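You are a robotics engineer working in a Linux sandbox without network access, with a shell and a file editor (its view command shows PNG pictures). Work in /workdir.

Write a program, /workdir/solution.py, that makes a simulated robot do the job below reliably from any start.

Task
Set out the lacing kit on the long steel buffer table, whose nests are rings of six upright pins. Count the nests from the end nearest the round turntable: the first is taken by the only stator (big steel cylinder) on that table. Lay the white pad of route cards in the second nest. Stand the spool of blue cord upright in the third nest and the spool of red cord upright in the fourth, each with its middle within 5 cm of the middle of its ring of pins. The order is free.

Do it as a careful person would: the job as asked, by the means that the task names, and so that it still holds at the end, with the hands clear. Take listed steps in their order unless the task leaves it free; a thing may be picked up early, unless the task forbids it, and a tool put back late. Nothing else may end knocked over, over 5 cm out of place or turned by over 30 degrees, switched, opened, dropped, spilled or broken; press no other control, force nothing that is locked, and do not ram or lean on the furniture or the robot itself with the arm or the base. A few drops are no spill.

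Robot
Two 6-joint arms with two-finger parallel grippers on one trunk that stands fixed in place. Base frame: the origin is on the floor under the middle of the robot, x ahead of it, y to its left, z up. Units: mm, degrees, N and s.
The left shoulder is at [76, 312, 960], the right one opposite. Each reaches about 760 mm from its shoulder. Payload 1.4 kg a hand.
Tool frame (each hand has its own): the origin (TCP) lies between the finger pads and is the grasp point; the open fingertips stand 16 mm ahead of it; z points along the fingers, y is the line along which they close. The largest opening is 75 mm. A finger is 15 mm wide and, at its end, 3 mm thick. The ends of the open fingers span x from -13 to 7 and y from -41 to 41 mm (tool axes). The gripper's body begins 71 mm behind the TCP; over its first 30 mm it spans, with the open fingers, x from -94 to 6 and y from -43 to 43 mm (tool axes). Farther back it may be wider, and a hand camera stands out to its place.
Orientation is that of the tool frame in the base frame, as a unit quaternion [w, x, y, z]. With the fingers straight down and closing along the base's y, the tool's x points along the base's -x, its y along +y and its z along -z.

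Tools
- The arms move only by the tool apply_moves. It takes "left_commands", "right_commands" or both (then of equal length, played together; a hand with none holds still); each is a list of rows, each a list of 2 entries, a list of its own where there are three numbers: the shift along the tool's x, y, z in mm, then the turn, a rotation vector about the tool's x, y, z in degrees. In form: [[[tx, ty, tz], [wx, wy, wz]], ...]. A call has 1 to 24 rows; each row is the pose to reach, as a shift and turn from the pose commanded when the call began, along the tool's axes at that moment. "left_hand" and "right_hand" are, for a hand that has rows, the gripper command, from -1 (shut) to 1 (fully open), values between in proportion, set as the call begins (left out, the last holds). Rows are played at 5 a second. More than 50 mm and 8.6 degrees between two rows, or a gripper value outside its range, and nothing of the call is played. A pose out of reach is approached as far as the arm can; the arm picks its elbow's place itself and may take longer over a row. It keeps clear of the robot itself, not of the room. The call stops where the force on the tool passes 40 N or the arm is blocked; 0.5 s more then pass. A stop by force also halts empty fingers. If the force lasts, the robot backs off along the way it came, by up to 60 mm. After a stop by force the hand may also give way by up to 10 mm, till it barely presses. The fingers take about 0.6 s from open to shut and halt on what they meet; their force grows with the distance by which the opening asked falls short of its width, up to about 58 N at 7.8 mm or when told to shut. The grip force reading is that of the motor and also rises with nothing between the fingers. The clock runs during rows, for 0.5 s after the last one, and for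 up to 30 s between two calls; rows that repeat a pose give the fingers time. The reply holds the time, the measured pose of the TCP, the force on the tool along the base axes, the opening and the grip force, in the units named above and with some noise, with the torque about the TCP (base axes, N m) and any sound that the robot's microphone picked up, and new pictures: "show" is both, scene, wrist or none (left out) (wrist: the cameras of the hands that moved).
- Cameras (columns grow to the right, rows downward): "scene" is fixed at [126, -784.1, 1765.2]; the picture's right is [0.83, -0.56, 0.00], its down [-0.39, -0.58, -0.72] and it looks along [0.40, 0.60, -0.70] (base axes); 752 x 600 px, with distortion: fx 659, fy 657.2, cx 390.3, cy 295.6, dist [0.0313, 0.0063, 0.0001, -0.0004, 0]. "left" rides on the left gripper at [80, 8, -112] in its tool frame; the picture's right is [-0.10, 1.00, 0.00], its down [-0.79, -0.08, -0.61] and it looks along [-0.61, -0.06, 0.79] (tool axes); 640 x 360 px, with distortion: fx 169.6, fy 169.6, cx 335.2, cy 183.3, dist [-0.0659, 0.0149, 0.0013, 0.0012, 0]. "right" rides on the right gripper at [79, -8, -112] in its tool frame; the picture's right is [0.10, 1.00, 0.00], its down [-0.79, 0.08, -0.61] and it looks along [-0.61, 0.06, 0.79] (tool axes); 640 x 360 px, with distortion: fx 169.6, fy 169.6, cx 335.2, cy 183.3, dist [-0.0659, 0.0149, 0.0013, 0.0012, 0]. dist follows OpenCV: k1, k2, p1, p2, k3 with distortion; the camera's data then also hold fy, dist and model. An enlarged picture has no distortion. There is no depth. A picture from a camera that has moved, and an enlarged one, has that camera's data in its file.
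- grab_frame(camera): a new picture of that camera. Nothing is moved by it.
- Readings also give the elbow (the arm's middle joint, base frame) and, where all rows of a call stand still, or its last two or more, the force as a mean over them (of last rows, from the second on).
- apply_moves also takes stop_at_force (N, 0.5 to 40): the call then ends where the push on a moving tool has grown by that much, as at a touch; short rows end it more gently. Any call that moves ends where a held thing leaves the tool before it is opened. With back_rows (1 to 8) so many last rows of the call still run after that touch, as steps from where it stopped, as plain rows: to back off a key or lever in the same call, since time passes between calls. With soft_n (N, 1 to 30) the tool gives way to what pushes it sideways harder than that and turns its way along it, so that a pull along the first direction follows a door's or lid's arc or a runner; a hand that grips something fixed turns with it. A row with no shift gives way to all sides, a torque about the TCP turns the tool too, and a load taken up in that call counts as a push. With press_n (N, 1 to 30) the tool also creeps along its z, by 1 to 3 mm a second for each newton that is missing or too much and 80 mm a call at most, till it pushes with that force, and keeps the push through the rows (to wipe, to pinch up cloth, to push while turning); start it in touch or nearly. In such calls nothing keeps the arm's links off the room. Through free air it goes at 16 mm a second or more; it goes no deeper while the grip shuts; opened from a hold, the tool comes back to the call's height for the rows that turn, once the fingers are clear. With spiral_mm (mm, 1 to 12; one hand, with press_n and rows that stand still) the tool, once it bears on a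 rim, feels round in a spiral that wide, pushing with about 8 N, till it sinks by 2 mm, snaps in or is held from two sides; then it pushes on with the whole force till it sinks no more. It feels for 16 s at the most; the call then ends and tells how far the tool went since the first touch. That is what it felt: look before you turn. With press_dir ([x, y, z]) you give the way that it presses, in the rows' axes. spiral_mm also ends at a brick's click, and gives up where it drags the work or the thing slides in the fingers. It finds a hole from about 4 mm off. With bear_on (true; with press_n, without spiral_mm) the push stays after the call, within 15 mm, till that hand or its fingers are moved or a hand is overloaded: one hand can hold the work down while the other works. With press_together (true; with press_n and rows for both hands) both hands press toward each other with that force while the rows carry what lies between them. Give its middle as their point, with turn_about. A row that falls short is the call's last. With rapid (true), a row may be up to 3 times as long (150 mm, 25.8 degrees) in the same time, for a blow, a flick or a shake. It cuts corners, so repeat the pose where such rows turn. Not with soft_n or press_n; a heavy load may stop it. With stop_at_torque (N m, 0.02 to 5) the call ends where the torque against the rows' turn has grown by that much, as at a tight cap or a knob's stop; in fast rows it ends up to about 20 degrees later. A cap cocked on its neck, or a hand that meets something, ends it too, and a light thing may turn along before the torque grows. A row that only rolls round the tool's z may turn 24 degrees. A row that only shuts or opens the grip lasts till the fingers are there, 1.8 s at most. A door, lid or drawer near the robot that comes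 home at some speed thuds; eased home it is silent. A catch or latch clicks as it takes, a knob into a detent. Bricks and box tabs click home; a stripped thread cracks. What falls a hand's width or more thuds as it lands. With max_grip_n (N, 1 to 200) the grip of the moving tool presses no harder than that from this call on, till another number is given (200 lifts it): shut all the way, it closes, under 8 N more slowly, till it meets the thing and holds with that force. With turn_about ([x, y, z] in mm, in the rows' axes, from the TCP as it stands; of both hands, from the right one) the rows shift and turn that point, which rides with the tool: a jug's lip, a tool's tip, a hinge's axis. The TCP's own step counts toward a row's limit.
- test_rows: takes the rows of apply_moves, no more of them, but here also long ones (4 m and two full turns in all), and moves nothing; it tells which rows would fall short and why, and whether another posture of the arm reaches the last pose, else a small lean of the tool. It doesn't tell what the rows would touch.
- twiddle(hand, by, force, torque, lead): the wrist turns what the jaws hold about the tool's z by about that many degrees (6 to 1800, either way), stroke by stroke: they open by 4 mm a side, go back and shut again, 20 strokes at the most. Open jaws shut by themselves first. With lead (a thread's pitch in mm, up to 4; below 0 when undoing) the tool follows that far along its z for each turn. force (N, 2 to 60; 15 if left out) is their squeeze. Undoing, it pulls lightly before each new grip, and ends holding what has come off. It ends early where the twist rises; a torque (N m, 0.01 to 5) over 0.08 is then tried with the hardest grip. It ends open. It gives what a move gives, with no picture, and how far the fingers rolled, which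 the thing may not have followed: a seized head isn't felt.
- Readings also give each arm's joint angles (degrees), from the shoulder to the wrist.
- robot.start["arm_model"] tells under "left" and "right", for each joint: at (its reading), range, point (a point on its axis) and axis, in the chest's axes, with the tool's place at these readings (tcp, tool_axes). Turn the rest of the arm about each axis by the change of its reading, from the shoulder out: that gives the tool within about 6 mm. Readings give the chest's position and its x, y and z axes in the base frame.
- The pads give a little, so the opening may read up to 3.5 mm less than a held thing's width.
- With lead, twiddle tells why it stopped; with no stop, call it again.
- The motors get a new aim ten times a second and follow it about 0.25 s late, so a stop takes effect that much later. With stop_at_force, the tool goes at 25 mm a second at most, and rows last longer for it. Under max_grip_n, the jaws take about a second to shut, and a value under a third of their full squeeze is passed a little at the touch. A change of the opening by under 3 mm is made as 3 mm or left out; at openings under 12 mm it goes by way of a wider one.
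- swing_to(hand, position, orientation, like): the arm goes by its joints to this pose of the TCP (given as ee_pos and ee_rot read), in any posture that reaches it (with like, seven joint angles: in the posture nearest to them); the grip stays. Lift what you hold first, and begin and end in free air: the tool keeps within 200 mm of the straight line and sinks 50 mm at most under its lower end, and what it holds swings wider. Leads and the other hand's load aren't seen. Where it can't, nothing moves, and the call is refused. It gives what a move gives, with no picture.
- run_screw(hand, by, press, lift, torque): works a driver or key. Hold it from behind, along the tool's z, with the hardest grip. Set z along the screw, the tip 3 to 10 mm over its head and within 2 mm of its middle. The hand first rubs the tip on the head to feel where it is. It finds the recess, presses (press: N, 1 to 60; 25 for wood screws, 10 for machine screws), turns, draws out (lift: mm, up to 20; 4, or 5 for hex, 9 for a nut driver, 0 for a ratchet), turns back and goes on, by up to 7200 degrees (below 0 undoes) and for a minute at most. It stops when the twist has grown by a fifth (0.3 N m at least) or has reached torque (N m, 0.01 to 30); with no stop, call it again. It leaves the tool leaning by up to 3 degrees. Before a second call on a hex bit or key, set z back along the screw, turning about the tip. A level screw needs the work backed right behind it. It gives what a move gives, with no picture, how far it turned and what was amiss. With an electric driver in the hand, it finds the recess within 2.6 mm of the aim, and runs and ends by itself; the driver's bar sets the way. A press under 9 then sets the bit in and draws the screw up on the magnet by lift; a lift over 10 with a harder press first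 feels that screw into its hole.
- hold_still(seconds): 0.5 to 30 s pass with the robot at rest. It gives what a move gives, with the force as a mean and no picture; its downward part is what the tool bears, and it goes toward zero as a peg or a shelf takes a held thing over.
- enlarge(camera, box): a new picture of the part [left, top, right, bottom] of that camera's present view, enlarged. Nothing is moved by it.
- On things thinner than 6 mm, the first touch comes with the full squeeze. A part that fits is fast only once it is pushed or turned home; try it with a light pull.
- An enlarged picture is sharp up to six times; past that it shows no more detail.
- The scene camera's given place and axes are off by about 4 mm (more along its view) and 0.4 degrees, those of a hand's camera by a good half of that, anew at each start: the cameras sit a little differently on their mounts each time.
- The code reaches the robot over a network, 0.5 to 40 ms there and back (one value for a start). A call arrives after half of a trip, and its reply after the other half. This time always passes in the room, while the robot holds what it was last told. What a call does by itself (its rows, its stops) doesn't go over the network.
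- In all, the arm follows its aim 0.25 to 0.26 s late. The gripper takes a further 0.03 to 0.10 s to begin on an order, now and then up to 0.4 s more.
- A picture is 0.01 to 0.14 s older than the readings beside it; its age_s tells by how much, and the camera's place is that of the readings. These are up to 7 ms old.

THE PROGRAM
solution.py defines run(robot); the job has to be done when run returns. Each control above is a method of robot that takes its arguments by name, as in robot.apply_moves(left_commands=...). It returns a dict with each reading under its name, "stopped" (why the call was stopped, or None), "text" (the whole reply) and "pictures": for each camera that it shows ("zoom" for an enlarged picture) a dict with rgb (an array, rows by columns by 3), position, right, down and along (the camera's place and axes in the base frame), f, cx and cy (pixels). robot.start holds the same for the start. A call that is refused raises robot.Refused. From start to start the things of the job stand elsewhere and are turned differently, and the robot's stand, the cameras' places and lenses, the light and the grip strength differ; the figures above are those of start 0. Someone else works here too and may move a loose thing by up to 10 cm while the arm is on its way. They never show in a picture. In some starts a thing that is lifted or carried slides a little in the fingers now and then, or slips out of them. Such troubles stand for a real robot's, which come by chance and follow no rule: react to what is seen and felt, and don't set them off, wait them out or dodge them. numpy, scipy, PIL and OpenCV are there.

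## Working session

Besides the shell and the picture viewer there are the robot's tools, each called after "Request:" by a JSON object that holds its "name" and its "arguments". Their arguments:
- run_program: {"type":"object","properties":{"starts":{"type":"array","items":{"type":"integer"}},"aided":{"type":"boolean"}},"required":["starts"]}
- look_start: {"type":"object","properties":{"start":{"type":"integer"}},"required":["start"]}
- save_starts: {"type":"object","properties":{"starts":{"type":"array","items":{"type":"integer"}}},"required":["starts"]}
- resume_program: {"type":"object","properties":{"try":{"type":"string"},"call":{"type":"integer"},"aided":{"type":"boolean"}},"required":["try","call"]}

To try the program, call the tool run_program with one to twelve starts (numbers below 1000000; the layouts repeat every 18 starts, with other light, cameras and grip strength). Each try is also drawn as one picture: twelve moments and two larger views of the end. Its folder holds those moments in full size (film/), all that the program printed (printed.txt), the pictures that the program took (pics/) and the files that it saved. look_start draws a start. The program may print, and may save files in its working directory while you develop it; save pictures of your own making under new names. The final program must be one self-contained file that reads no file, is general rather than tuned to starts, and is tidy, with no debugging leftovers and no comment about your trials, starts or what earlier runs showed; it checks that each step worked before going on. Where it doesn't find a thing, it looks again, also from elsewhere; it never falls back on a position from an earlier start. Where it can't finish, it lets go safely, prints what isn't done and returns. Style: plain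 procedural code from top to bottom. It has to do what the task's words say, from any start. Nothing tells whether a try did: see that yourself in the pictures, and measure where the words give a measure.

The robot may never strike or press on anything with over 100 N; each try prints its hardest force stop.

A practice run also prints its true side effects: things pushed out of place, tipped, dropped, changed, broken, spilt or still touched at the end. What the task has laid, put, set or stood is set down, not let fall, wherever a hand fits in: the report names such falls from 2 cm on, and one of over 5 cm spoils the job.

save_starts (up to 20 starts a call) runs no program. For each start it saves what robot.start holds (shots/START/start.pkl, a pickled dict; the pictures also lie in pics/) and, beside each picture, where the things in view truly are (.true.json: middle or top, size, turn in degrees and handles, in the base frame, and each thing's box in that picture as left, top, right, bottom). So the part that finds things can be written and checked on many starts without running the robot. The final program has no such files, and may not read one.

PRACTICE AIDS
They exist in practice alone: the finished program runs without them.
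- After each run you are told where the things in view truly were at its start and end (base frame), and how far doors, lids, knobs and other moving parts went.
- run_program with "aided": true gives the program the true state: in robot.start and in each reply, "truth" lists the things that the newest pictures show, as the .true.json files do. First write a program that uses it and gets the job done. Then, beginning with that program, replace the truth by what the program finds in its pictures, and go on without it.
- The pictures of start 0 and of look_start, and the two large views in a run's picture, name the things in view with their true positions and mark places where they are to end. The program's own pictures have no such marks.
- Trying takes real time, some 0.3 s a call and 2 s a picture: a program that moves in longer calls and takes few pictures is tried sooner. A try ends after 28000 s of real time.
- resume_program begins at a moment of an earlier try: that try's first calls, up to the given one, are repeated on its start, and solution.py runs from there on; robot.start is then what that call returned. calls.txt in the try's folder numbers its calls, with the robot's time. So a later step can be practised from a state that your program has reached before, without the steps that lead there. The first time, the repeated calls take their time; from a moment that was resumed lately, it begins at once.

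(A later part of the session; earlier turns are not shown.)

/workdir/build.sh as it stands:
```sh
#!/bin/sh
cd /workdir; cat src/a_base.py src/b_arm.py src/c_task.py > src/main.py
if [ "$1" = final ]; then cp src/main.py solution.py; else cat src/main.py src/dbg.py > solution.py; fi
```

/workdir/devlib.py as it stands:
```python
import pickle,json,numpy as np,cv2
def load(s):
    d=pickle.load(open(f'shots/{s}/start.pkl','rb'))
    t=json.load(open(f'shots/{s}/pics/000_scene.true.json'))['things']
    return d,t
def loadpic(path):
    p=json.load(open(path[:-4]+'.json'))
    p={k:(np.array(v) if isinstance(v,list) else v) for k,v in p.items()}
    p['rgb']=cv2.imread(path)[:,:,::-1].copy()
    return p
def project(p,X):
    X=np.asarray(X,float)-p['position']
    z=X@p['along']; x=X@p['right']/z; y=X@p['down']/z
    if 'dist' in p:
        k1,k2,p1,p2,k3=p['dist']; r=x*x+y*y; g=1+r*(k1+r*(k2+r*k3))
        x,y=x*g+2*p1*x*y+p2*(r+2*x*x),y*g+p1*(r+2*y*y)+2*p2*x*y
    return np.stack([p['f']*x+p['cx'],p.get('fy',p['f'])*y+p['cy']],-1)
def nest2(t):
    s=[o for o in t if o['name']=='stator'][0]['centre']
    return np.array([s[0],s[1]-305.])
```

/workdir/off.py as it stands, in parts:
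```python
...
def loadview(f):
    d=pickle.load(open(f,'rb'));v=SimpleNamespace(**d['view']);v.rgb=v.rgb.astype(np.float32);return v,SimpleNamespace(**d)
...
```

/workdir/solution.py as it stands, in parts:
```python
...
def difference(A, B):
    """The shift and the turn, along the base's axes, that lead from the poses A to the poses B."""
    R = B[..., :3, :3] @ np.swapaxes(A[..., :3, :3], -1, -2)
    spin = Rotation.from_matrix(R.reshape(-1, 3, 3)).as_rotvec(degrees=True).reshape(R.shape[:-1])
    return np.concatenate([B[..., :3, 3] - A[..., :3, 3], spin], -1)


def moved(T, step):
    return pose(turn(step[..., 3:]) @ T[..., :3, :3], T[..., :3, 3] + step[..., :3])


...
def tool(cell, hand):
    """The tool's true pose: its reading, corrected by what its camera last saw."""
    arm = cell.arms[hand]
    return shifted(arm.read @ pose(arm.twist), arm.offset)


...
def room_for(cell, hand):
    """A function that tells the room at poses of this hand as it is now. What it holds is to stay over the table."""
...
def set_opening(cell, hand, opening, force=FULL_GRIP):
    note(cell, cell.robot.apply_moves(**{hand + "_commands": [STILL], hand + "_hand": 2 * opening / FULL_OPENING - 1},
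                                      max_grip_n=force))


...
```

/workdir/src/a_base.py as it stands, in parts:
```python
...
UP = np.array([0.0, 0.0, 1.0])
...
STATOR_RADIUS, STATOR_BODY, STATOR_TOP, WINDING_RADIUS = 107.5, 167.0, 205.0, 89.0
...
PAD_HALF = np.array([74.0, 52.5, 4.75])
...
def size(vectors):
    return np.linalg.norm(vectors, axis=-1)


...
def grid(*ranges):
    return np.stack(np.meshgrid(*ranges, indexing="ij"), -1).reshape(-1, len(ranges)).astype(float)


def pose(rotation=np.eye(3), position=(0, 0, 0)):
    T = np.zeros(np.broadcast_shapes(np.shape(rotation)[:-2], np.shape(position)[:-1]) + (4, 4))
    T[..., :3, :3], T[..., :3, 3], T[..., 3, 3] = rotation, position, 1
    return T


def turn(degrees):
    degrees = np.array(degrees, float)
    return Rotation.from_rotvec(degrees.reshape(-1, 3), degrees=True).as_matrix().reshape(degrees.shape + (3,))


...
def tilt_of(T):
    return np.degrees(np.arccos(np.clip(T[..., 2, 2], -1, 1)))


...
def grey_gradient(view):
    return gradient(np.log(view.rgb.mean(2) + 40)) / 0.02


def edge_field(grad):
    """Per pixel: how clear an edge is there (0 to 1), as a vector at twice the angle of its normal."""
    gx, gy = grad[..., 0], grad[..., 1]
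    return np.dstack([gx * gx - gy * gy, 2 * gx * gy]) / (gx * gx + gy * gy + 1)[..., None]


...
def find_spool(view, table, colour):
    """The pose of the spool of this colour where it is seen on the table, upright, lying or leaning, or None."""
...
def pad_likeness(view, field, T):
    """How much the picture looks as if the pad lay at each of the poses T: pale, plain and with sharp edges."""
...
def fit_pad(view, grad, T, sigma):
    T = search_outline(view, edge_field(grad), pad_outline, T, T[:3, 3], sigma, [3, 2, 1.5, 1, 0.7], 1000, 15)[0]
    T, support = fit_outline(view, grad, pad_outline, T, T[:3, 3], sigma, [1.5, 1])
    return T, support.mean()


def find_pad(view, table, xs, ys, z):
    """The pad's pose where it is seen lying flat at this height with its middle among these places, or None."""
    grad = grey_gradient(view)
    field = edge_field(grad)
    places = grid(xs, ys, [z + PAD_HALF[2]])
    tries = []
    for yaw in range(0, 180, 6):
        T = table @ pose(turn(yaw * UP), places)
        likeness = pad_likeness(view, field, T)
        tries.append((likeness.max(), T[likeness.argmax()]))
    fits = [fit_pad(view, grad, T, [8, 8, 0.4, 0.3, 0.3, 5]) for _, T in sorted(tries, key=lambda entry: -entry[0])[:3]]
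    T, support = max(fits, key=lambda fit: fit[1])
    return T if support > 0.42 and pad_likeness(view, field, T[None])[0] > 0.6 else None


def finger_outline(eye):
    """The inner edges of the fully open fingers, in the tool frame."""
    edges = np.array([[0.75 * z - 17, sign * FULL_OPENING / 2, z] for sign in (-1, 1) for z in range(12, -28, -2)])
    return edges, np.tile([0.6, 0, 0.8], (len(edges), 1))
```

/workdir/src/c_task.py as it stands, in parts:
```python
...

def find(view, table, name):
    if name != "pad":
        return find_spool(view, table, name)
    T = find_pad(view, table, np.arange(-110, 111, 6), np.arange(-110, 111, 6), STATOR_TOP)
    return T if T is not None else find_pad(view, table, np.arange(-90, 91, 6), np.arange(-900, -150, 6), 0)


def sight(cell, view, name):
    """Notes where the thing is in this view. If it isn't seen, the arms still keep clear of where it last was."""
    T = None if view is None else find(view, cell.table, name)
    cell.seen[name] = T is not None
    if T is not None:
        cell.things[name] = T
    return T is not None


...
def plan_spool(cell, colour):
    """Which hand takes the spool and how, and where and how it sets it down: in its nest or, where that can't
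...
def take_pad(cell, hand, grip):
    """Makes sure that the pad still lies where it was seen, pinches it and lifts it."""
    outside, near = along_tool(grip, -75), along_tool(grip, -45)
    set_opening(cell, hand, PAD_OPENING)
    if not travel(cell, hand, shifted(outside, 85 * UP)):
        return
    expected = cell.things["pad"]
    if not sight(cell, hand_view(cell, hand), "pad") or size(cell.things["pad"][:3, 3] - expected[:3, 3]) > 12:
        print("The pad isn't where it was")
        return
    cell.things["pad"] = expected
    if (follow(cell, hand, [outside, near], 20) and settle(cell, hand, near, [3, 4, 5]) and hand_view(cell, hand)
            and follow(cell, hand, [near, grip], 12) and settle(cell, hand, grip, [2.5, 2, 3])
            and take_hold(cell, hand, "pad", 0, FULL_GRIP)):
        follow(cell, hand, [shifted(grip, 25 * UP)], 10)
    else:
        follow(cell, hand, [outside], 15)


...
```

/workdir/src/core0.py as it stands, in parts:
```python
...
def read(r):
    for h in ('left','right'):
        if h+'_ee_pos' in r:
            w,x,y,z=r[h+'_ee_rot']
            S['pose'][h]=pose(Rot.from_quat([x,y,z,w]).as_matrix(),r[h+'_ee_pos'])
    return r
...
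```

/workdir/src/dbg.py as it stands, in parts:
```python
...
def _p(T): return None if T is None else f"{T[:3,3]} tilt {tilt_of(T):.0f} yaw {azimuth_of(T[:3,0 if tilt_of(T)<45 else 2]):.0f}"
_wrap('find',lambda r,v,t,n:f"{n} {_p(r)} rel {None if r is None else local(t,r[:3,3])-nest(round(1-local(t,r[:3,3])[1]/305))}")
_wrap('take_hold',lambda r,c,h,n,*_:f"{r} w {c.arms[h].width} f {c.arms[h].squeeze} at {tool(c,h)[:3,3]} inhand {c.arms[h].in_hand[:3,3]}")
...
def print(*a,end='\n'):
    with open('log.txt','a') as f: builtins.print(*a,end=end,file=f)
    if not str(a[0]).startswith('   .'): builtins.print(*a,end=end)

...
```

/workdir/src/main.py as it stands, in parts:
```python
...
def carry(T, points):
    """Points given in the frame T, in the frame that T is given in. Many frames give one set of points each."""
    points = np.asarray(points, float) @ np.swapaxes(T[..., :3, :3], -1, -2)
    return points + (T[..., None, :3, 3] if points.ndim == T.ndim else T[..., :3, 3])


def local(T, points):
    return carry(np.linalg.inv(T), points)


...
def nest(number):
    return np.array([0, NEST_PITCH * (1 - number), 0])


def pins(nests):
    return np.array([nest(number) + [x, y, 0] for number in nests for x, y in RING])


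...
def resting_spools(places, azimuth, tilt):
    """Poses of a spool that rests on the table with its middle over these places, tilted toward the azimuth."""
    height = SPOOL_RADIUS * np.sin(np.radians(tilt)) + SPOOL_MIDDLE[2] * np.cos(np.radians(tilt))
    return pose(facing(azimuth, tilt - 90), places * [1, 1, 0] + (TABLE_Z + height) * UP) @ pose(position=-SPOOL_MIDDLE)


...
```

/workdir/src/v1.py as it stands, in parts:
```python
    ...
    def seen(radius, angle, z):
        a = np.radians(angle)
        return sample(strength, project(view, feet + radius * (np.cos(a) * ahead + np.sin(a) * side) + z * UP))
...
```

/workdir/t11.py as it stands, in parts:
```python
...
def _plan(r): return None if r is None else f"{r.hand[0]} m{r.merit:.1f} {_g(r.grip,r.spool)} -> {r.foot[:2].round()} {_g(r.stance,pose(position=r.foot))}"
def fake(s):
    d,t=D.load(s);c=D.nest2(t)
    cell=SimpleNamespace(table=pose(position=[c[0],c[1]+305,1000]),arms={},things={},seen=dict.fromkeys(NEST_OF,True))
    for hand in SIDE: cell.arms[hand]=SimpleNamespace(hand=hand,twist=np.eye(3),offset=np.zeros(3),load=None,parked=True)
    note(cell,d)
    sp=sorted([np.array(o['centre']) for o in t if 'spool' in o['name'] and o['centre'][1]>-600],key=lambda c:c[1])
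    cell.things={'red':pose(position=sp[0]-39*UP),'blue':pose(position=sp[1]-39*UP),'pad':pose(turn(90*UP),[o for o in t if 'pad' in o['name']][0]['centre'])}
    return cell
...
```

View /workdir/pics/a.png

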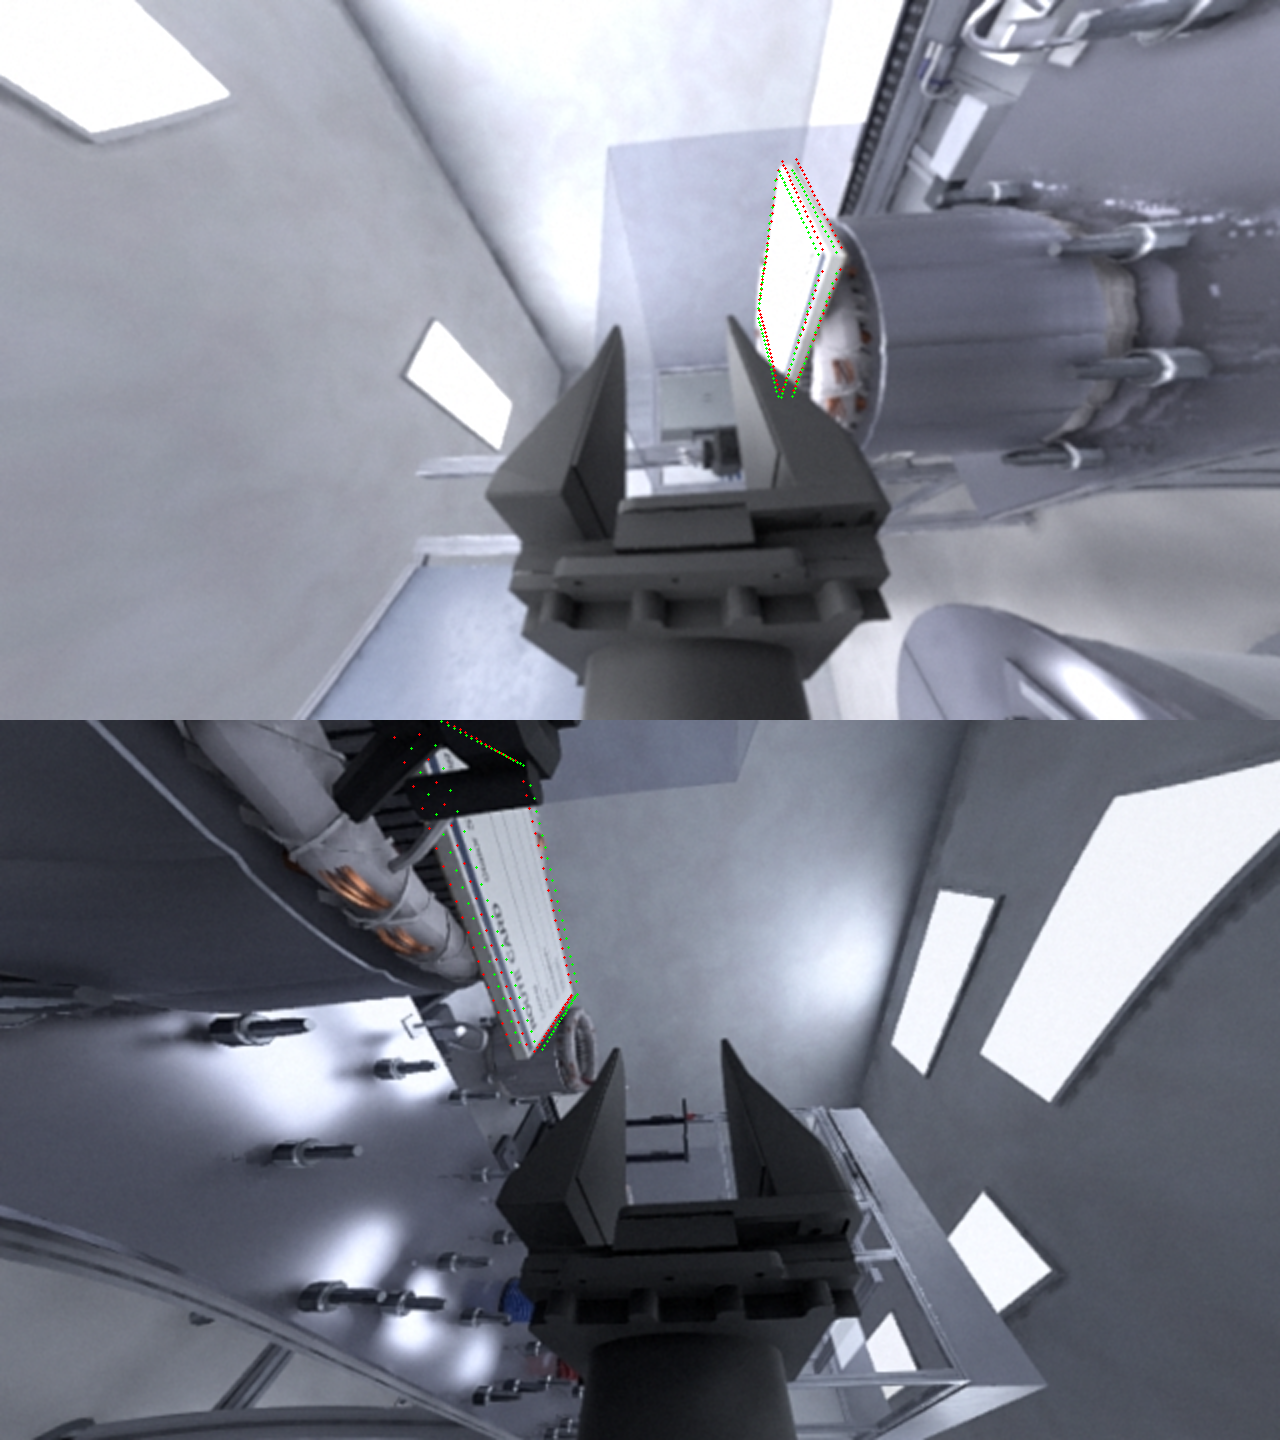

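```bash
cd /workdir; export OMP_NUM_THREADS=1; python - <<'E'
p='src/a_base.py';s=open(p).read()
old=s[s.index('def find_pad('):s.index('def finger_outline')]
new='''def find_pad(view, table, xs, ys, z, last):
    """The pad's pose where it is seen lying flat at this height with its middle among these places, or None.
    Less evidence will do where it was last seen."""
    grad = grey_gradient(view)
    field = edge_field(grad)
    places = grid(xs, ys, [z + PAD_HALF[2]])
    tries = []
    for yaw in range(0, 180, 6):
        T = table @ pose(turn(yaw * UP), places)
        likeness = pad_likeness(view, field, T)
        tries.append((likeness.max(), T[likeness.argmax()]))
    guesses = [T for _, T in sorted(tries, key=lambda entry: -entry[0])[:3]]
    if last is not None and tilt_of(last) < 3 and abs(last[2, 3] - guesses[0][2, 3]) < 3:
        guesses.append(last)
    T, support = max((fit_pad(view, grad, T, [8, 8, 0.4, 0.3, 0.3, 5]) for T in guesses), key=lambda fit: fit[1])
    as_before = len(guesses) > 3 and size(T[:3, 3] - last[:3, 3]) < 14 and abs(T[:3, 0] @ last[:3, 1]) < 0.1
    clear = support > 0.42 and pad_likeness(view, field, T[None])[0] > 0.6
    return T if clear or (as_before and support > 0.33) else None


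'''
s=s.replace(old,new);open(p,'w').write(s)
p='src/c_task.py';s=open(p).read()
s=s.replace('''def find(view, table, name):
    if name != "pad":
        return find_spool(view, table, name)
    T = find_pad(view, table, np.arange(-110, 111, 6), np.arange(-110, 111, 6), STATOR_TOP)
    return T if T is not None else find_pad(view, table, np.arange(-90, 91, 6), np.arange(-900, -150, 6), 0)
''','''def find(view, table, name, last):
    if name != "pad":
        return find_spool(view, table, name)
    T = find_pad(view, table, range(-110, 111, 6), range(-110, 111, 6), STATOR_TOP, last)
    return T if T is not None else find_pad(view, table, range(-90, 91, 6), range(-900, -150, 6), 0, last)
''')
s=s.replace("find(view, cell.table, name)","find(view, cell.table, name, cell.things[name])")
s=s.replace("- expected[:3, 3]) > 12:","- expected[:3, 3]) > 14:")
open(p,'w').write(s)
p='src/dbg.py';s=open(p).read()
s=s.replace("lambda r,v,t,n:","lambda r,v,t,n,l:");open(p,'w').write(s)
E
./build.sh; cat > t22.py <<'E'
exec(open('off.py').read())
# hand views after laying: does a stale 'last' on the stator get falsely confirmed?
for run in sorted(glob.glob('runs/027_*'))+sorted(glob.glob('runs/025_*')):
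    fs=sorted(glob.glob(run+'/view*.pkl'));P=None;out=[]
    for f in fs:
        v,d=loadview(f)
        if d.hand!='left':continue
        if d.things['pad'] is not None and d.things['pad'][2,3]>1200: P=d.things['pad']
        if d.load=='pad' or d.things['pad'][2,3]<1200 or abs(d.width-44)<1:
            T,s=fit_pad(v,grey_gradient(v),P,[8,8,.4,.3,.3,5]);r=find(v,d.table,'pad',P)
            out.append(f"{'there' if abs(d.width-44)<1 else 'gone'} {s:.2f} {'-' if r is None else r[2,3].round()}")
    ps=sorted(glob.glob(run+'/pics/*scene.png'))
    print(run,' | '.join(out),flush=True)
E
python t22.py
```

```text
runs/027_start11 there 0.61 1209.0 | there 0.70 1211.0 | gone 0.29 - | gone 0.00 - | gone 0.05 1004.0
runs/027_start14 there 0.58 1209.0 | there 0.58 1209.0 | gone 0.22 - | gone 0.00 - | gone 0.24 1004.0 | gone 0.33 - | gone 0.05 1005.0
runs/027_start38 there 0.57 1209.0 | there 0.45 - | gone 0.45 - | gone 0.06 - | gone 0.11 -
runs/027_start41 there 0.42 1209.0 | there 0.43 1209.0 | there 0.47 1209.0 | there 0.56 1208.0 | gone 0.22 - | gone 0.00 - | gone 0.14 1005.0 | gone 0.30 - | gone 0.01 1005.0
runs/027_start44 there 0.56 1209.0 | there 0.60 1211.0 | gone 0.13 - | gone 0.06 - | gone 0.12 -
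runs/027_start47 there 0.65 1209.0 | there 0.68 1210.0 | gone 0.27 - | gone 0.00 - | gone 0.17 1005.0 | gone 0.37 1005.0
runs/027_start50 there 0.50 1210.0 | there 0.53 1212.0 | gone 0.26 - | gone 0.18 - | gone 0.21 1005.0 | gone 0.37 1005.0
runs/027_start53 there 0.51 1210.0 | there 0.63 1211.0 | gone 0.08 - | gone 0.01 - | gone 0.19 -
runs/025_start36 there 0.60 1210.0 | there 0.64 1211.0 | gone 0.22 - | gone 0.00 - | gone 0.14 1005.0
runs/025_start37 there 0.56 1210.0 | there 0.61 1210.0 | gone 0.17 - | gone 0.00 - | gone 0.23 1004.0
runs/025_start39 there 0.64 1210.0 | there 0.47 1211.0 | gone 0.25 - | gone 0.11 - | gone 0.19 -
runs/025_start40 there 0.61 1210.0 | there 0.63 1210.0 | there 0.68 1208.0 | gone 0.24 - | gone 0.02 - | gone 0.21 1004.0
runs/025_start42 there 0.63 1209.0 | there 0.61 1211.0 | gone 0.12 - | gone 0.00 - | gone 0.08 1005.0 | gone 0.37 - | gone 0.03 1004.0
runs/025_start43 there 0.56 1209.0 | there 0.53 1210.0 | gone 0.22 - | gone 0.07 - | gone 0.19 -
runs/025_start45 there 0.53 1210.0 | there 0.63 1209.0 | there 0.63 - | gone 0.28 - | gone 0.03 - | gone 0.06 1004.0 | gone 0.40 - | gone 0.16 1004.0
runs/025_start46 there 0.61 1210.0 | there 0.63 1209.0 | gone 0.13 - | gone 0.00 - | gone 0.15 1005.0
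runs/025_start48 there 0.57 1209.0 | there 0.62 - | gone 0.28 - | gone 0.10 - | gone 0.17 1004.0
runs/025_start49 there 0.62 1209.0 | there 0.70 1211.0 | gone 0.02 - | gone 0.00 - | gone 0.17 -
runs/025_start51 there 0.50 1209.0 | there 0.54 1209.0 | gone 0.07 - | gone 0.00 - | gone 0.11 1005.0 | gone 0.11 1004.0
runs/025_start52 there 0.57 1209.0 | there 0.61 - | gone 0.14 - | gone 0.05 - | gone 0.13 -
```

```bash
cd /workdir; sed -i 's/as_before and support > 0.33/as_before and support > 0.38/' src/a_base.py; for r in runs/027_* runs/024_*; do echo "== $r"; grep -h "plan_spool\|check_spool\|take_hold\|slipped" $r/log.txt | awk '/plan_spool/{p=$0;next} /take_hold/{if(p)print substr(p,16,70);p=""} {print substr($0,5,90)}' | grep -v take_hold; done
```

```text
== runs/027_start11
 right merit 24.2 take p 48 seat [-10. -12.] toolpitch 48 az 16 -> [ 4
 check_spool True flange [ 4.8 -0.  -5.3] [ 487.3 -491.9 1073.4] tilt 9 yaw -44
 check_spool True flange [ 5.2 -0.3 -5.8] [ 485.7 -495.2 1013.4] tilt 2 yaw -43
 left merit 16.0 take p 44 seat [-10. -12.] toolpitch 44 az -16 -> [46
 check_spool True flange [-10.8   0.1  -7.1] [ 476.5   71.1 1079.7] tilt 5 yaw -17
 check_spool True flange [-9.1 -1.  -9.8] [ 468.    68.7 1018.4] tilt 5 yaw -25
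 right merit 22.5 take p 40 seat [-10. -12.] toolpitch 40 az 55 -> [ 4
 check_spool True flange [ -8.5   0.  -10.9] [ 489.8 -186.2 1082.3] tilt 10 yaw -38
 check_spool True flange [ -8.5   0.2 -10.7] [ 481.6 -193.4 1020.7] tilt 1 yaw -36
== runs/027_start14
 right merit 24.2 take p 48 seat [-10. -12.] toolpitch 48 az 12 -> [ 5
 check_spool True flange [ -8.9   0.7 -11.9] [ 537.6 -492.5 1089.1] tilt 8 yaw -36
 check_spool True flange [ -9.5   1.  -11.3] [ 532.5 -500.2 1010. ] tilt 2 yaw -35
 left merit 0.9 take p 24 seat [ -4. -12.] toolpitch 24 az -45 -> [492
 check_spool True flange [-8.5 -0.3 -7.5] [ 495.2  103.7 1082.5] tilt 5 yaw 23
 check_spool True flange [ -6.8  -0.3 -12.7] [ 494.1  107.7 1026.3] tilt 7 yaw 19
 right merit 21.1 take p 32 seat [-10. -12.] toolpitch 32 az 37 -> [ 5
 check_spool True flange [ -9.7   0.6 -11.2] [ 537.  -200.2 1094.6] tilt 10 yaw -67
 check_spool True flange [ -5.4   0.9 -16.3] [ 522.9 -192.7 1029.7] tilt 5 yaw -72
== runs/027_start38
 right merit 22.4 take p 40 seat [-10. -12.] toolpitch 40 az -15 -> [ 
 check_spool True flange [10.6 -1.  -5.4] [ 539.8 -497.5 1066.7] tilt 12 yaw -20
 check_spool True flange [11.6 -0.4 -3.3] [ 536.1 -500.6 1009.1] tilt 0 yaw -27
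 left merit 15.4 take p 40 seat [-10. -12.] toolpitch 40 az -21 -> [49
 check_spool True flange [ -8.   -2.  -11.5] [ 498.9   84.3 1081.4] tilt 9 yaw -22
 check_spool True flange [ -8.1  -1.7 -11.2] [ 492.6   95.  1024.4] tilt 1 yaw -24
 right merit 21.1 take p 32 seat [-10. -12.] toolpitch 32 az 42 -> [ 5
 check_spool True flange [ -8.6  -0.1 -10.7] [ 540.7 -197.6 1088.5] tilt 9 yaw -71
 check_spool True flange [ -4.9   0.8 -15.7] [ 534.  -187.6 1022.2] tilt 1 yaw -67
== runs/027_start41
 right merit 22.1 take p 44 seat [-10. -12.] toolpitch 44 az 35 -> [ 5
 check_spool True flange [-10.5   0.3 -10.6] [ 538.4 -490.1 1089.3] tilt 7 yaw -61
 check_spool True flange [ -8.3   0.3 -13.7] [ 541.2 -497.4 1016.1] tilt 4 yaw -62
 right merit 19.9 take p 28 seat [-10. -12.] toolpitch 28 az 19 -> [ 5
 check_spool True flange [ -9.9   0.6 -13.6] [ 543.8 -189.6 1085.7] tilt 9 yaw -49
 check_spool True flange [ -9.8   0.5 -13.9] [ 541.2 -189.4 1024. ] tilt 1 yaw -49
== runs/027_start44
 right merit 16.7 take p 32 seat [ -4. -12.] toolpitch 32 az 18 -> [ 5
 check_spool True flange [ -3.9   0.1 -12.7] [ 536.4 -493.9 1083.7] tilt 10 yaw -46
 check_spool True flange [ -0.9  -0.3 -16.2] [ 531.8 -487.5 1019.7] tilt 2 yaw -48
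 right merit 13.5 take p 24 seat [-10. -12.] toolpitch 24 az 38 -> [ 5
 check_spool True flange [ -8.3   0.5 -16.5] [ 531.2 -180.7 1092.3] tilt 12 yaw -25
 check_spool True flange [ -8.3   0.7 -16.6] [ 532.3 -188.4 1023.8] tilt 2 yaw -24
== runs/027_start47
 right merit 23.2 take p 52 seat [-10. -12.] toolpitch 52 az -12 -> [ 
 check_spool True flange [ -8.5  -2.  -11.5] [ 490.7 -502.6 1090. ] tilt 12 yaw -14
 check_spool True flange [ -8.8  -2.4 -11.3] [ 485.9 -501.7 1015.6] tilt 1 yaw -14
 left merit 16.1 take p 44 seat [-10. -12.] toolpitch 44 az -16 -> [46
 check_spool True flange [-11.6  -0.5  -8.7] [ 475.9   66.3 1083.9] tilt 8 yaw -19
 check_spool True flange [-11.1  -0.5  -9.5] [ 464.6   69.9 1025.4] tilt 2 yaw -24
 right merit 22.4 take p 40 seat [-10. -12.] toolpitch 40 az 54 -> [ 4
 check_spool True flange [ -9.6  -3.  -11.1] [ 491.5 -189.5 1086.8] tilt 11 yaw -45
 check_spool True flange [ -9.5  -3.  -11. ] [ 483.7 -195.5 1017.7] tilt 1 yaw -47
== runs/027_start50
 right merit 23.5 take p 48 seat [-10. -12.] toolpitch 48 az 46 -> [ 5
 check_spool True flange [-5.6  0.9 -9.3] [ 544.9 -486.7 1083.5] tilt 14 yaw -63
 check_spool True flange [-5.5  0.7 -9.6] [ 531.8 -499.7 1014.1] tilt 1 yaw -63
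 left merit 1.2 take p 24 seat [ -4. -12.] toolpitch 24 az -45 -> [493
 check_spool True flange [  1.6  -0.1 -19.5] [ 490.4  100.2 1070.6] tilt 10 yaw 28
 check_spool True flange [  1.5  -0.2 -19. ] [ 492.1  107.9 1023.4] tilt 1 yaw 36
 right merit 21.1 take p 32 seat [-10. -12.] toolpitch 32 az 37 -> [ 5
 check_spool True flange [-12.    0.6 -14.8] [ 535.3 -191.5 1092.3] tilt 12 yaw -69
 check_spool True flange [-10.1   0.6 -13.9] [ 531.5 -197.8 1024.5] tilt 1 yaw -73
== runs/027_start53
 right merit 19.7 take p 44 seat [-10. -12.] toolpitch 44 az 36 -> [ 5
 check_spool True flange [-8.7 -0.3 -8.2] [ 534.4 -500.5 1078.8] tilt 7 yaw -60
 check_spool True flange [-8.3 -0.2 -9.7] [ 524.2 -502.9 1011.6] tilt 2 yaw -60
 right merit 15.0 take p 28 seat [-7. -4.] toolpitch 28 az 23 -> [ 526
 check_spool True flange [-4.3 -0.3 -1.4] [ 539.8 -209.2 1086.4] tilt 10 yaw -53
 check_spool True flange [-3.  -1.1 -4.9] [ 522.3 -202.7 1028.5] tilt 1 yaw -54
== runs/024_start20
 right merit 22.3 take p 45 d 28 toolpitch 45 az 2 -> [ 531.1 -511.6] 
 check_spool True flange [ -2.9  -3.  -12.8] [ 538.5 -509.7 1078.9] tilt 9 yaw -30
 check_spool True flange [ -3.   -3.4 -12.4] [ 531.4 -512.9 1011. ] tilt 2 yaw -31
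 left merit 15.3 take p 35 d 28 toolpitch 35 az -23 -> [487.9  92.6] p
blue spool has slipped out of the left hand
 left merit 15.3 take p 40 d 28 toolpitch 40 az -14 -> [487.9  92.6] p
 check_spool True flange [-7.8 -0.4 -7.8] [ 502.9   88.4 1074.8] tilt 12 yaw -10
 check_spool True flange [-9.3 -0.  -6.1] [ 490.6   90.  1020.2] tilt 1 yaw -12
 right merit 20.5 take p 35 d 28 toolpitch 35 az 42 -> [ 529.5 -206.6]
 check_spool True flange [ -8.5  -0.7 -12.2] [ 537.7 -210.8 1092.8] tilt 10 yaw -73
 check_spool True flange [ -4.5  -2.9 -16.4] [ 533.  -199.9 1018.4] tilt 1 yaw -72
== runs/024_start23
 right merit 21.7 take p 35 d 28 toolpitch 35 az 18 -> [ 528.7 -491.7]
 check_spool True flange [-10.1   0.6 -16.7] [ 528.8 -486.1 1083.9] tilt 9 yaw -51
 check_spool True flange [-10.2   0.3 -16.3] [ 533.4 -489.  1023.8] tilt 1 yaw -50
 right merit 19.8 take p 30 d 28 toolpitch 30 az 16 -> [ 529.7 -186.7]
 check_spool True flange [ -8.1   0.6 -20.4] [ 527.7 -182.4 1086.4] tilt 14 yaw -44
 check_spool True flange [ -7.9   0.4 -20.9] [ 532.7 -188.1 1027.3] tilt 1 yaw -44
== runs/024_start26
 right merit 10.3 take p 35 d 28 toolpitch 35 az 19 -> [ 525.7 -500. ]
 check_spool True flange [ 7.2 -0.3 -4.1] [ 535.2 -495.9 1063.1] tilt 10 yaw -41
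 check_spool True flange [8.5 0.2 1.2] [ 527.7 -500.9 1012.1] tilt 1 yaw -45
 left merit 15.3 take p 40 d 28 toolpitch 40 az -30 -> [506.8  89.1] p
 check_spool True flange [ -4.1  -0.2 -19.1] [ 509.2   85.3 1083.7] tilt 14 yaw -2
 check_spool True flange [-10.6  -0.9  -5.6] [ 505.2   91.5 1015.9] tilt 14 yaw 4
 right merit 20.5 take p 35 d 28 toolpitch 35 az 41 -> [ 526.3 -195. ]
 check_spool True flange [ -8.7   0.9 -12.1] [ 535.2 -196.5 1094.8] tilt 10 yaw -70
 check_spool True flange [ -6.3  -0.7 -13.5] [ 518.7 -184.3 1017.3] tilt 2 yaw -72
== runs/024_start29
 right merit 23.2 take p 50 d 28 toolpitch 50 az -8 -> [ 479.7 -504.2]
 check_spool True flange [ -7.6  -0.1 -12. ] [ 484.5 -497.9 1084.9] tilt 7 yaw -15
 check_spool True flange [ -7.2  -0.1 -12.5] [ 481.8 -502.1 1014.4] tilt 1 yaw -17
 left merit 15.1 take p 45 d 28 toolpitch 45 az -8 -> [437.9  91.3] p 
 check_spool True flange [ -9.2  -3.4 -11.2] [ 442.6   85.2 1079.2] tilt 7 yaw -19
 check_spool True flange [ -9.4  -3.4 -11.1] [ 438.7   91.2 1019.9] tilt 0 yaw -20
 right merit 21.5 take p 40 d 28 toolpitch 40 az 46 -> [ 478.8 -199.2]
 check_spool True flange [ -8.    0.8 -10.1] [ 476.8 -194.2 1076.4] tilt 2 yaw -34
 check_spool True flange [-8.1  0.9 -9.8] [ 478.2 -197.3 1014.5] tilt 1 yaw -33
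== runs/024_start32
 right merit 23.8 take p 50 d 28 toolpitch 50 az 18 -> [ 527.5 -492.3]
 check_spool True flange [ -9.8   0.6 -12.1] [ 533.3 -475.8 1086.4] tilt 8 yaw -39
 check_spool True flange [ -9.7   1.5 -12.6] [ 526.6 -488.3 1010.1] tilt 2 yaw -39
 left merit -9.2 take p 25 d 20 toolpitch 25 az -27 -> [489.2 128.7] p
 check_spool True flange [ 1.7  0.  -3.9] [ 484.1  123.4 1071.5] tilt 0 yaw 6
 check_spool True flange [ 0.7  1.  -6.4] [ 498.9  124.8 1026.5] tilt 9 yaw 2
 right merit 20.5 take p 35 d 28 toolpitch 35 az 31 -> [ 528.3 -187.4]
 check_spool True flange [ -9.2   0.4 -16.5] [ 529.9 -187.  1083.3] tilt 13 yaw -61
 check_spool True flange [ -9.4   0.4 -16. ] [ 526.  -190.7 1008.9] tilt 3 yaw -68
== runs/024_start35
 right merit 20.4 take p 45 d 28 toolpitch 45 az 39 -> [ 536.  -500.8]
 check_spool True flange [ -9.7   0.2 -10.9] [ 541.  -487.1 1076.4] tilt 5 yaw -58
 check_spool True flange [ -9.2   0.8 -10.6] [ 536.7 -498.9 1011.3] tilt 1 yaw -58
 left merit 14.7 take p 35 d 28 toolpitch 35 az -40 -> [497.1 109.1] p
 check_spool True flange [ -8.1  -2.2 -13.1] [ 500.5  104.1 1084.1] tilt 10 yaw 18
 check_spool True flange [ -8.3  -2.1 -12.7] [ 500.2  107.9 1018.5] tilt 0 yaw 17
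 right merit 20.5 take p 35 d 28 toolpitch 35 az 36 -> [ 536.5 -195.8]
 check_spool True flange [-10.2  -0.1 -11.7] [ 543.4 -198.6 1091.3] tilt 10 yaw -65
 check_spool True flange [ -7.9   0.4 -14. ] [ 535.3 -190.3 1024.4] tilt 2 yaw -64
```

```bash
cd /workdir; export OMP_NUM_THREADS=1; ./build.sh; cat > t23.py <<'E'
exec(open('off.py').read())
import t11
rng=np.random.default_rng(int(sys.argv[2]))
cell=t11.fake(int(sys.argv[1]));n=0;res=[]
feet=carry(cell.table,pins(range(1,6)))
while n<int(sys.argv[3]):
    p=carry(cell.table,[rng.uniform(-100,100),rng.uniform(-950,-250),0]);az=rng.uniform(0,180)
    S=resting_spools(p[None],az,90)[0]
    L=local(S,feet+35*UP);d=np.hypot(np.maximum(np.abs(L[:,1])-35,0),np.maximum(np.abs(L[:,2]-39)-39,0)).min()-6
    if d<0:continue
    n+=1
    col='red' if p[1]<-200 else 'blue'
    cell.things['red']=pose(position=carry(cell.table,nest(4)));cell.things['blue']=pose(position=carry(cell.table,nest(2)))
    cell.things[col]=S
    if size(cell.things['red' if col=='blue' else 'blue'][:2,3]-p[:2])<90: n-=1;continue
    t0=time.time();pl=plan_spool(cell,col)
    G=None if pl is None else pl.grip
    print(col,local(cell.table,p)[:2],f'az {az:.0f} gap {d:.0f}',t11._plan(pl),f'{time.time()-t0:.1f}s',flush=True)
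    res.append(-99 if pl is None else pl.merit)
res=np.array(res);print('none',(res==-99).mean(),'<0',(res<0).mean(),'<8',(res<8).mean())
E
python t23.py 2 0 40
```

```text
red [  27.4 -761.1] az 7 gap 7 r m2.3 p-41 seat[-2. -4.] tp44 az-16 -> [ 532. -500.] p44 seat[-10. -12.] tp44 az-29 0.7s
blue [  21.3 -439.4] az 98 gap 8 None 3.0s
red [  71.5 -926.5] az 131 gap 14 r m-6.1 p29 seat[-3.  7.] tp44 az-1 -> [ 532. -500.] p44 seat[-10. -12.] tp44 az-29 0.6s
red [ -40.1 -654.1] az 5 gap 10 r m12.9 p-41 seat[-4.  2.] tp48 az-4 -> [ 532. -500.] p44 seat[-10. -12.] tp44 az-29 0.8s
red [  23.1 -681.4] az 179 gap 10 r m-6.1 p38 seat[-3.  7.] tp40 az-38 -> [ 532. -500.] p44 seat[-10. -12.] tp44 az-29 0.6s
blue [  96.2 -470.1] az 117 gap 15 None 2.8s
blue [  44.3 -582.3] az 56 gap 23 r m7.1 p34 seat[-4.  2.] tp52 az30 -> [ 532. -195.] p48 seat[-10. -12.] tp48 az13 2.7s
blue [  -2.8 -327.4] az 168 gap 45 l m6.6 p42 seat[-2. -4.] tp48 az-19 -> [492.  90.] p48 seat[-10. -12.] tp48 az-26 2.9s
blue [ -28.4 -549.9] az 58 gap 8 r m10.6 p32 seat[-4.  2.] tp56 az42 -> [ 532. -195.] p48 seat[-10. -12.] tp48 az13 2.9s
red [  18.9 -713.5] az 70 gap 2 r m-0.7 p-6 seat[-4.  2.] tp60 az-8 -> [ 532. -500.] p44 seat[-10. -12.] tp44 az-29 0.6s
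blue [ -52.1 -336.5] az 11 gap 3 l m6.2 p-46 seat[-2. -4.] tp44 az5 -> [492.  90.] p48 seat[-10. -12.] tp48 az-26 2.9s
blue [ -60.1 -290.5] az 66 gap 8 l m-2.1 p-33 seat[-4.  2.] tp48 az30 -> [ 515. -178.] p20 seat[-10. -12.] tp20 az-46 3.1s
blue [ -11.9 -281.8] az 90 gap 36 l m-2.1 p-44 seat[-4.  2.] tp40 az-66 -> [ 515. -178.] p20 seat[-10. -12.] tp20 az-46 3.0s
red [  89.8 -628. ] az 136 gap 6 r m-4.3 p31 seat[-3.  7.] tp44 az-0 -> [ 532. -500.] p44 seat[-10. -12.] tp44 az-29 0.6s
blue [  -0.5 -579.5] az 141 gap 46 r m10.0 p49 seat[-2. -4.] tp40 az-28 -> [ 532. -195.] p48 seat[-10. -12.] tp48 az13 3.0s
blue [  72.7 -263.2] az 172 gap 1 l m3.6 p45 seat[-7. -4.] tp44 az2 -> [492.  90.] p48 seat[-10. -12.] tp48 az-26 2.8s
blue [ -70.2 -269.2] az 160 gap 5 l m8.3 p-38 seat[-2. -4.] tp52 az-21 -> [492.  90.] p48 seat[-10. -12.] tp48 az-26 3.3s
blue [  64.5 -614. ] az 42 gap 11 r m12.6 p50 seat[-7. -4.] tp40 az39 -> [ 532. -195.] p48 seat[-10. -12.] tp48 az13 2.9s
blue [  60.4 -303.5] az 48 gap 7 r m1.3 p58 seat[-4.  2.] tp28 az31 -> [ 532. -195.] p48 seat[-10. -12.] tp48 az13 3.0s
red [   7.8 -640.1] az 168 gap 38 r m15.1 p38 seat[-7. -4.] tp52 az-13 -> [ 532. -500.] p44 seat[-10. -12.] tp44 az-29 0.7s
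blue [ -91.9 -437.6] az 111 gap 12 l m6.5 p42 seat[-7. -4.] tp48 az-74 -> [492.  90.] p48 seat[-10. -12.] tp48 az-26 3.6s
blue [ -94.3 -446.5] az 3 gap 20 r m15.5 p42 seat[-2. -4.] tp48 az2 -> [ 532. -195.] p48 seat[-10. -12.] tp48 az13 1.3s
blue [  51.6 -591.1] az 167 gap 18 r m14.9 p50 seat[-2. -4.] tp40 az-15 -> [ 532. -195.] p48 seat[-10. -12.] tp48 az13 0.8s
red [ -31.1 -648.8] az 174 gap 14 r m14.3 p-42 seat[-7. -4.] tp48 az-11 -> [ 532. -500.] p44 seat[-10. -12.] tp44 az-29 0.7s
red [  12.4 -768.8] az 44 gap 13 r m7.7 p34 seat[-4.  2.] tp52 az20 -> [ 532. -500.] p44 seat[-10. -12.] tp44 az-29 0.8s
blue [  61.9 -557.7] az 52 gap 3 r m6.4 p37 seat[-4.  2.] tp48 az26 -> [ 532. -195.] p48 seat[-10. -12.] tp48 az13 3.2s
blue [  18.8 -356.2] az 26 gap 18 r m6.3 p47 seat[-2. -4.] tp40 az43 -> [ 532. -195.] p48 seat[-10. -12.] tp48 az13 3.2s
blue [ -18.7 -313. ] az 8 gap 42 l m5.1 p41 seat[-2. -4.] tp48 az-2 -> [492.  90.] p48 seat[-10. -12.] tp48 az-26 3.2s
red [  30.5 -758.3] az 126 gap 6 r m9.0 p40 seat[-2. -4.] tp48 az-38 -> [ 532. -500.] p44 seat[-10. -12.] tp44 az-29 0.7s
blue [  -2.2 -266.5] az 140 gap 40 l m6.2 p42 seat[-7. -4.] tp48 az-34 -> [492.  90.] p48 seat[-10. -12.] tp48 az-26 3.3s
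blue [  34.  -449.8] az 30 gap 12 r m7.0 p44 seat[-7. -4.] tp44 az45 -> [ 532. -195.] p48 seat[-10. -12.] tp48 az13 3.2s
blue [ -20.9 -312.8] az 101 gap 44 l m-0.3 p38 seat[-4.  2.] tp48 az-56 -> [492.  90.] p48 seat[-10. -12.] tp48 az-26 3.3s
red [   4.7 -887.7] az 177 gap 41 r m13.2 p42 seat[-7. -4.] tp48 az3 -> [ 532. -500.] p44 seat[-10. -12.] tp44 az-29 0.6s
red [  14.3 -945.5] az 139 gap 42 r m15.7 p46 seat[-2. -4.] tp44 az-42 -> [ 532. -500.] p44 seat[-10. -12.] tp44 az-29 0.6s
blue [  95.7 -537.1] az 58 gap 5 None 2.9s
red [  45.2 -888.6] az 71 gap 28 None 0.7s
blue [  53.2 -309.3] az 23 gap 23 l m-2.1 p39 seat[-4.  2.] tp44 az-5 -> [ 515. -178.] p20 seat[-10. -12.] tp20 az-46 2.9s
blue [  26.8 -602.4] az 29 gap 40 r m12.1 p50 seat[-7. -4.] tp40 az23 -> [ 532. -195.] p48 seat[-10. -12.] tp48 az13 3.0s
red [  34.7 -727.4] az 128 gap 9 r m5.1 p-41 seat[-4.  2.] tp44 az-28 -> [ 532. -500.] p44 seat[-10. -12.] tp44 az-29 0.7s
blue [  -7.9 -594.8] az 142 gap 49 r m9.8 p-44 seat[-4.  2.] tp44 az-25 -> [ 532. -195.] p48 seat[-10. -12.] tp48 az13 3.2s
none 0.1 <0 0.3 <8 0.65
```

```bash
cd /workdir; cat > drop.py <<'E'

_travel=travel;_DROPS=[]
def travel(cell,hand,goal):
    arm=cell.arms[hand]
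    if arm.load in ('red','blue') and arm.load not in _DROPS:
        _DROPS.append(arm.load)
        rng=np.random.default_rng(int(abs(cell.table[0,3]*1000))%10000+len(_DROPS)+SEED)
        T=tool(cell,hand);share=rng.uniform(0,1);mid=moved(T,difference(T,goal)*share)
        a=rng.uniform(0,360);mid=moved(mid,np.r_[0,0,10,TILT*turn(a*UP)[:,0]])
        if room_for(cell,hand)(mid)>5: _travel(cell,hand,mid)
        set_opening(cell,hand,75);cell.robot.hold_still(seconds=0.5);set_opening(cell,hand,62,20)
        print(f'   . DROPPED {arm.load} at {tool(cell,hand)[:3,3]} w {arm.width}')
        return False
    return _travel(cell,hand,goal)
E
./build.sh; (echo "SEED=0;TILT=35"; cat drop.py) >> solution.py
```

```text
(no output)
```

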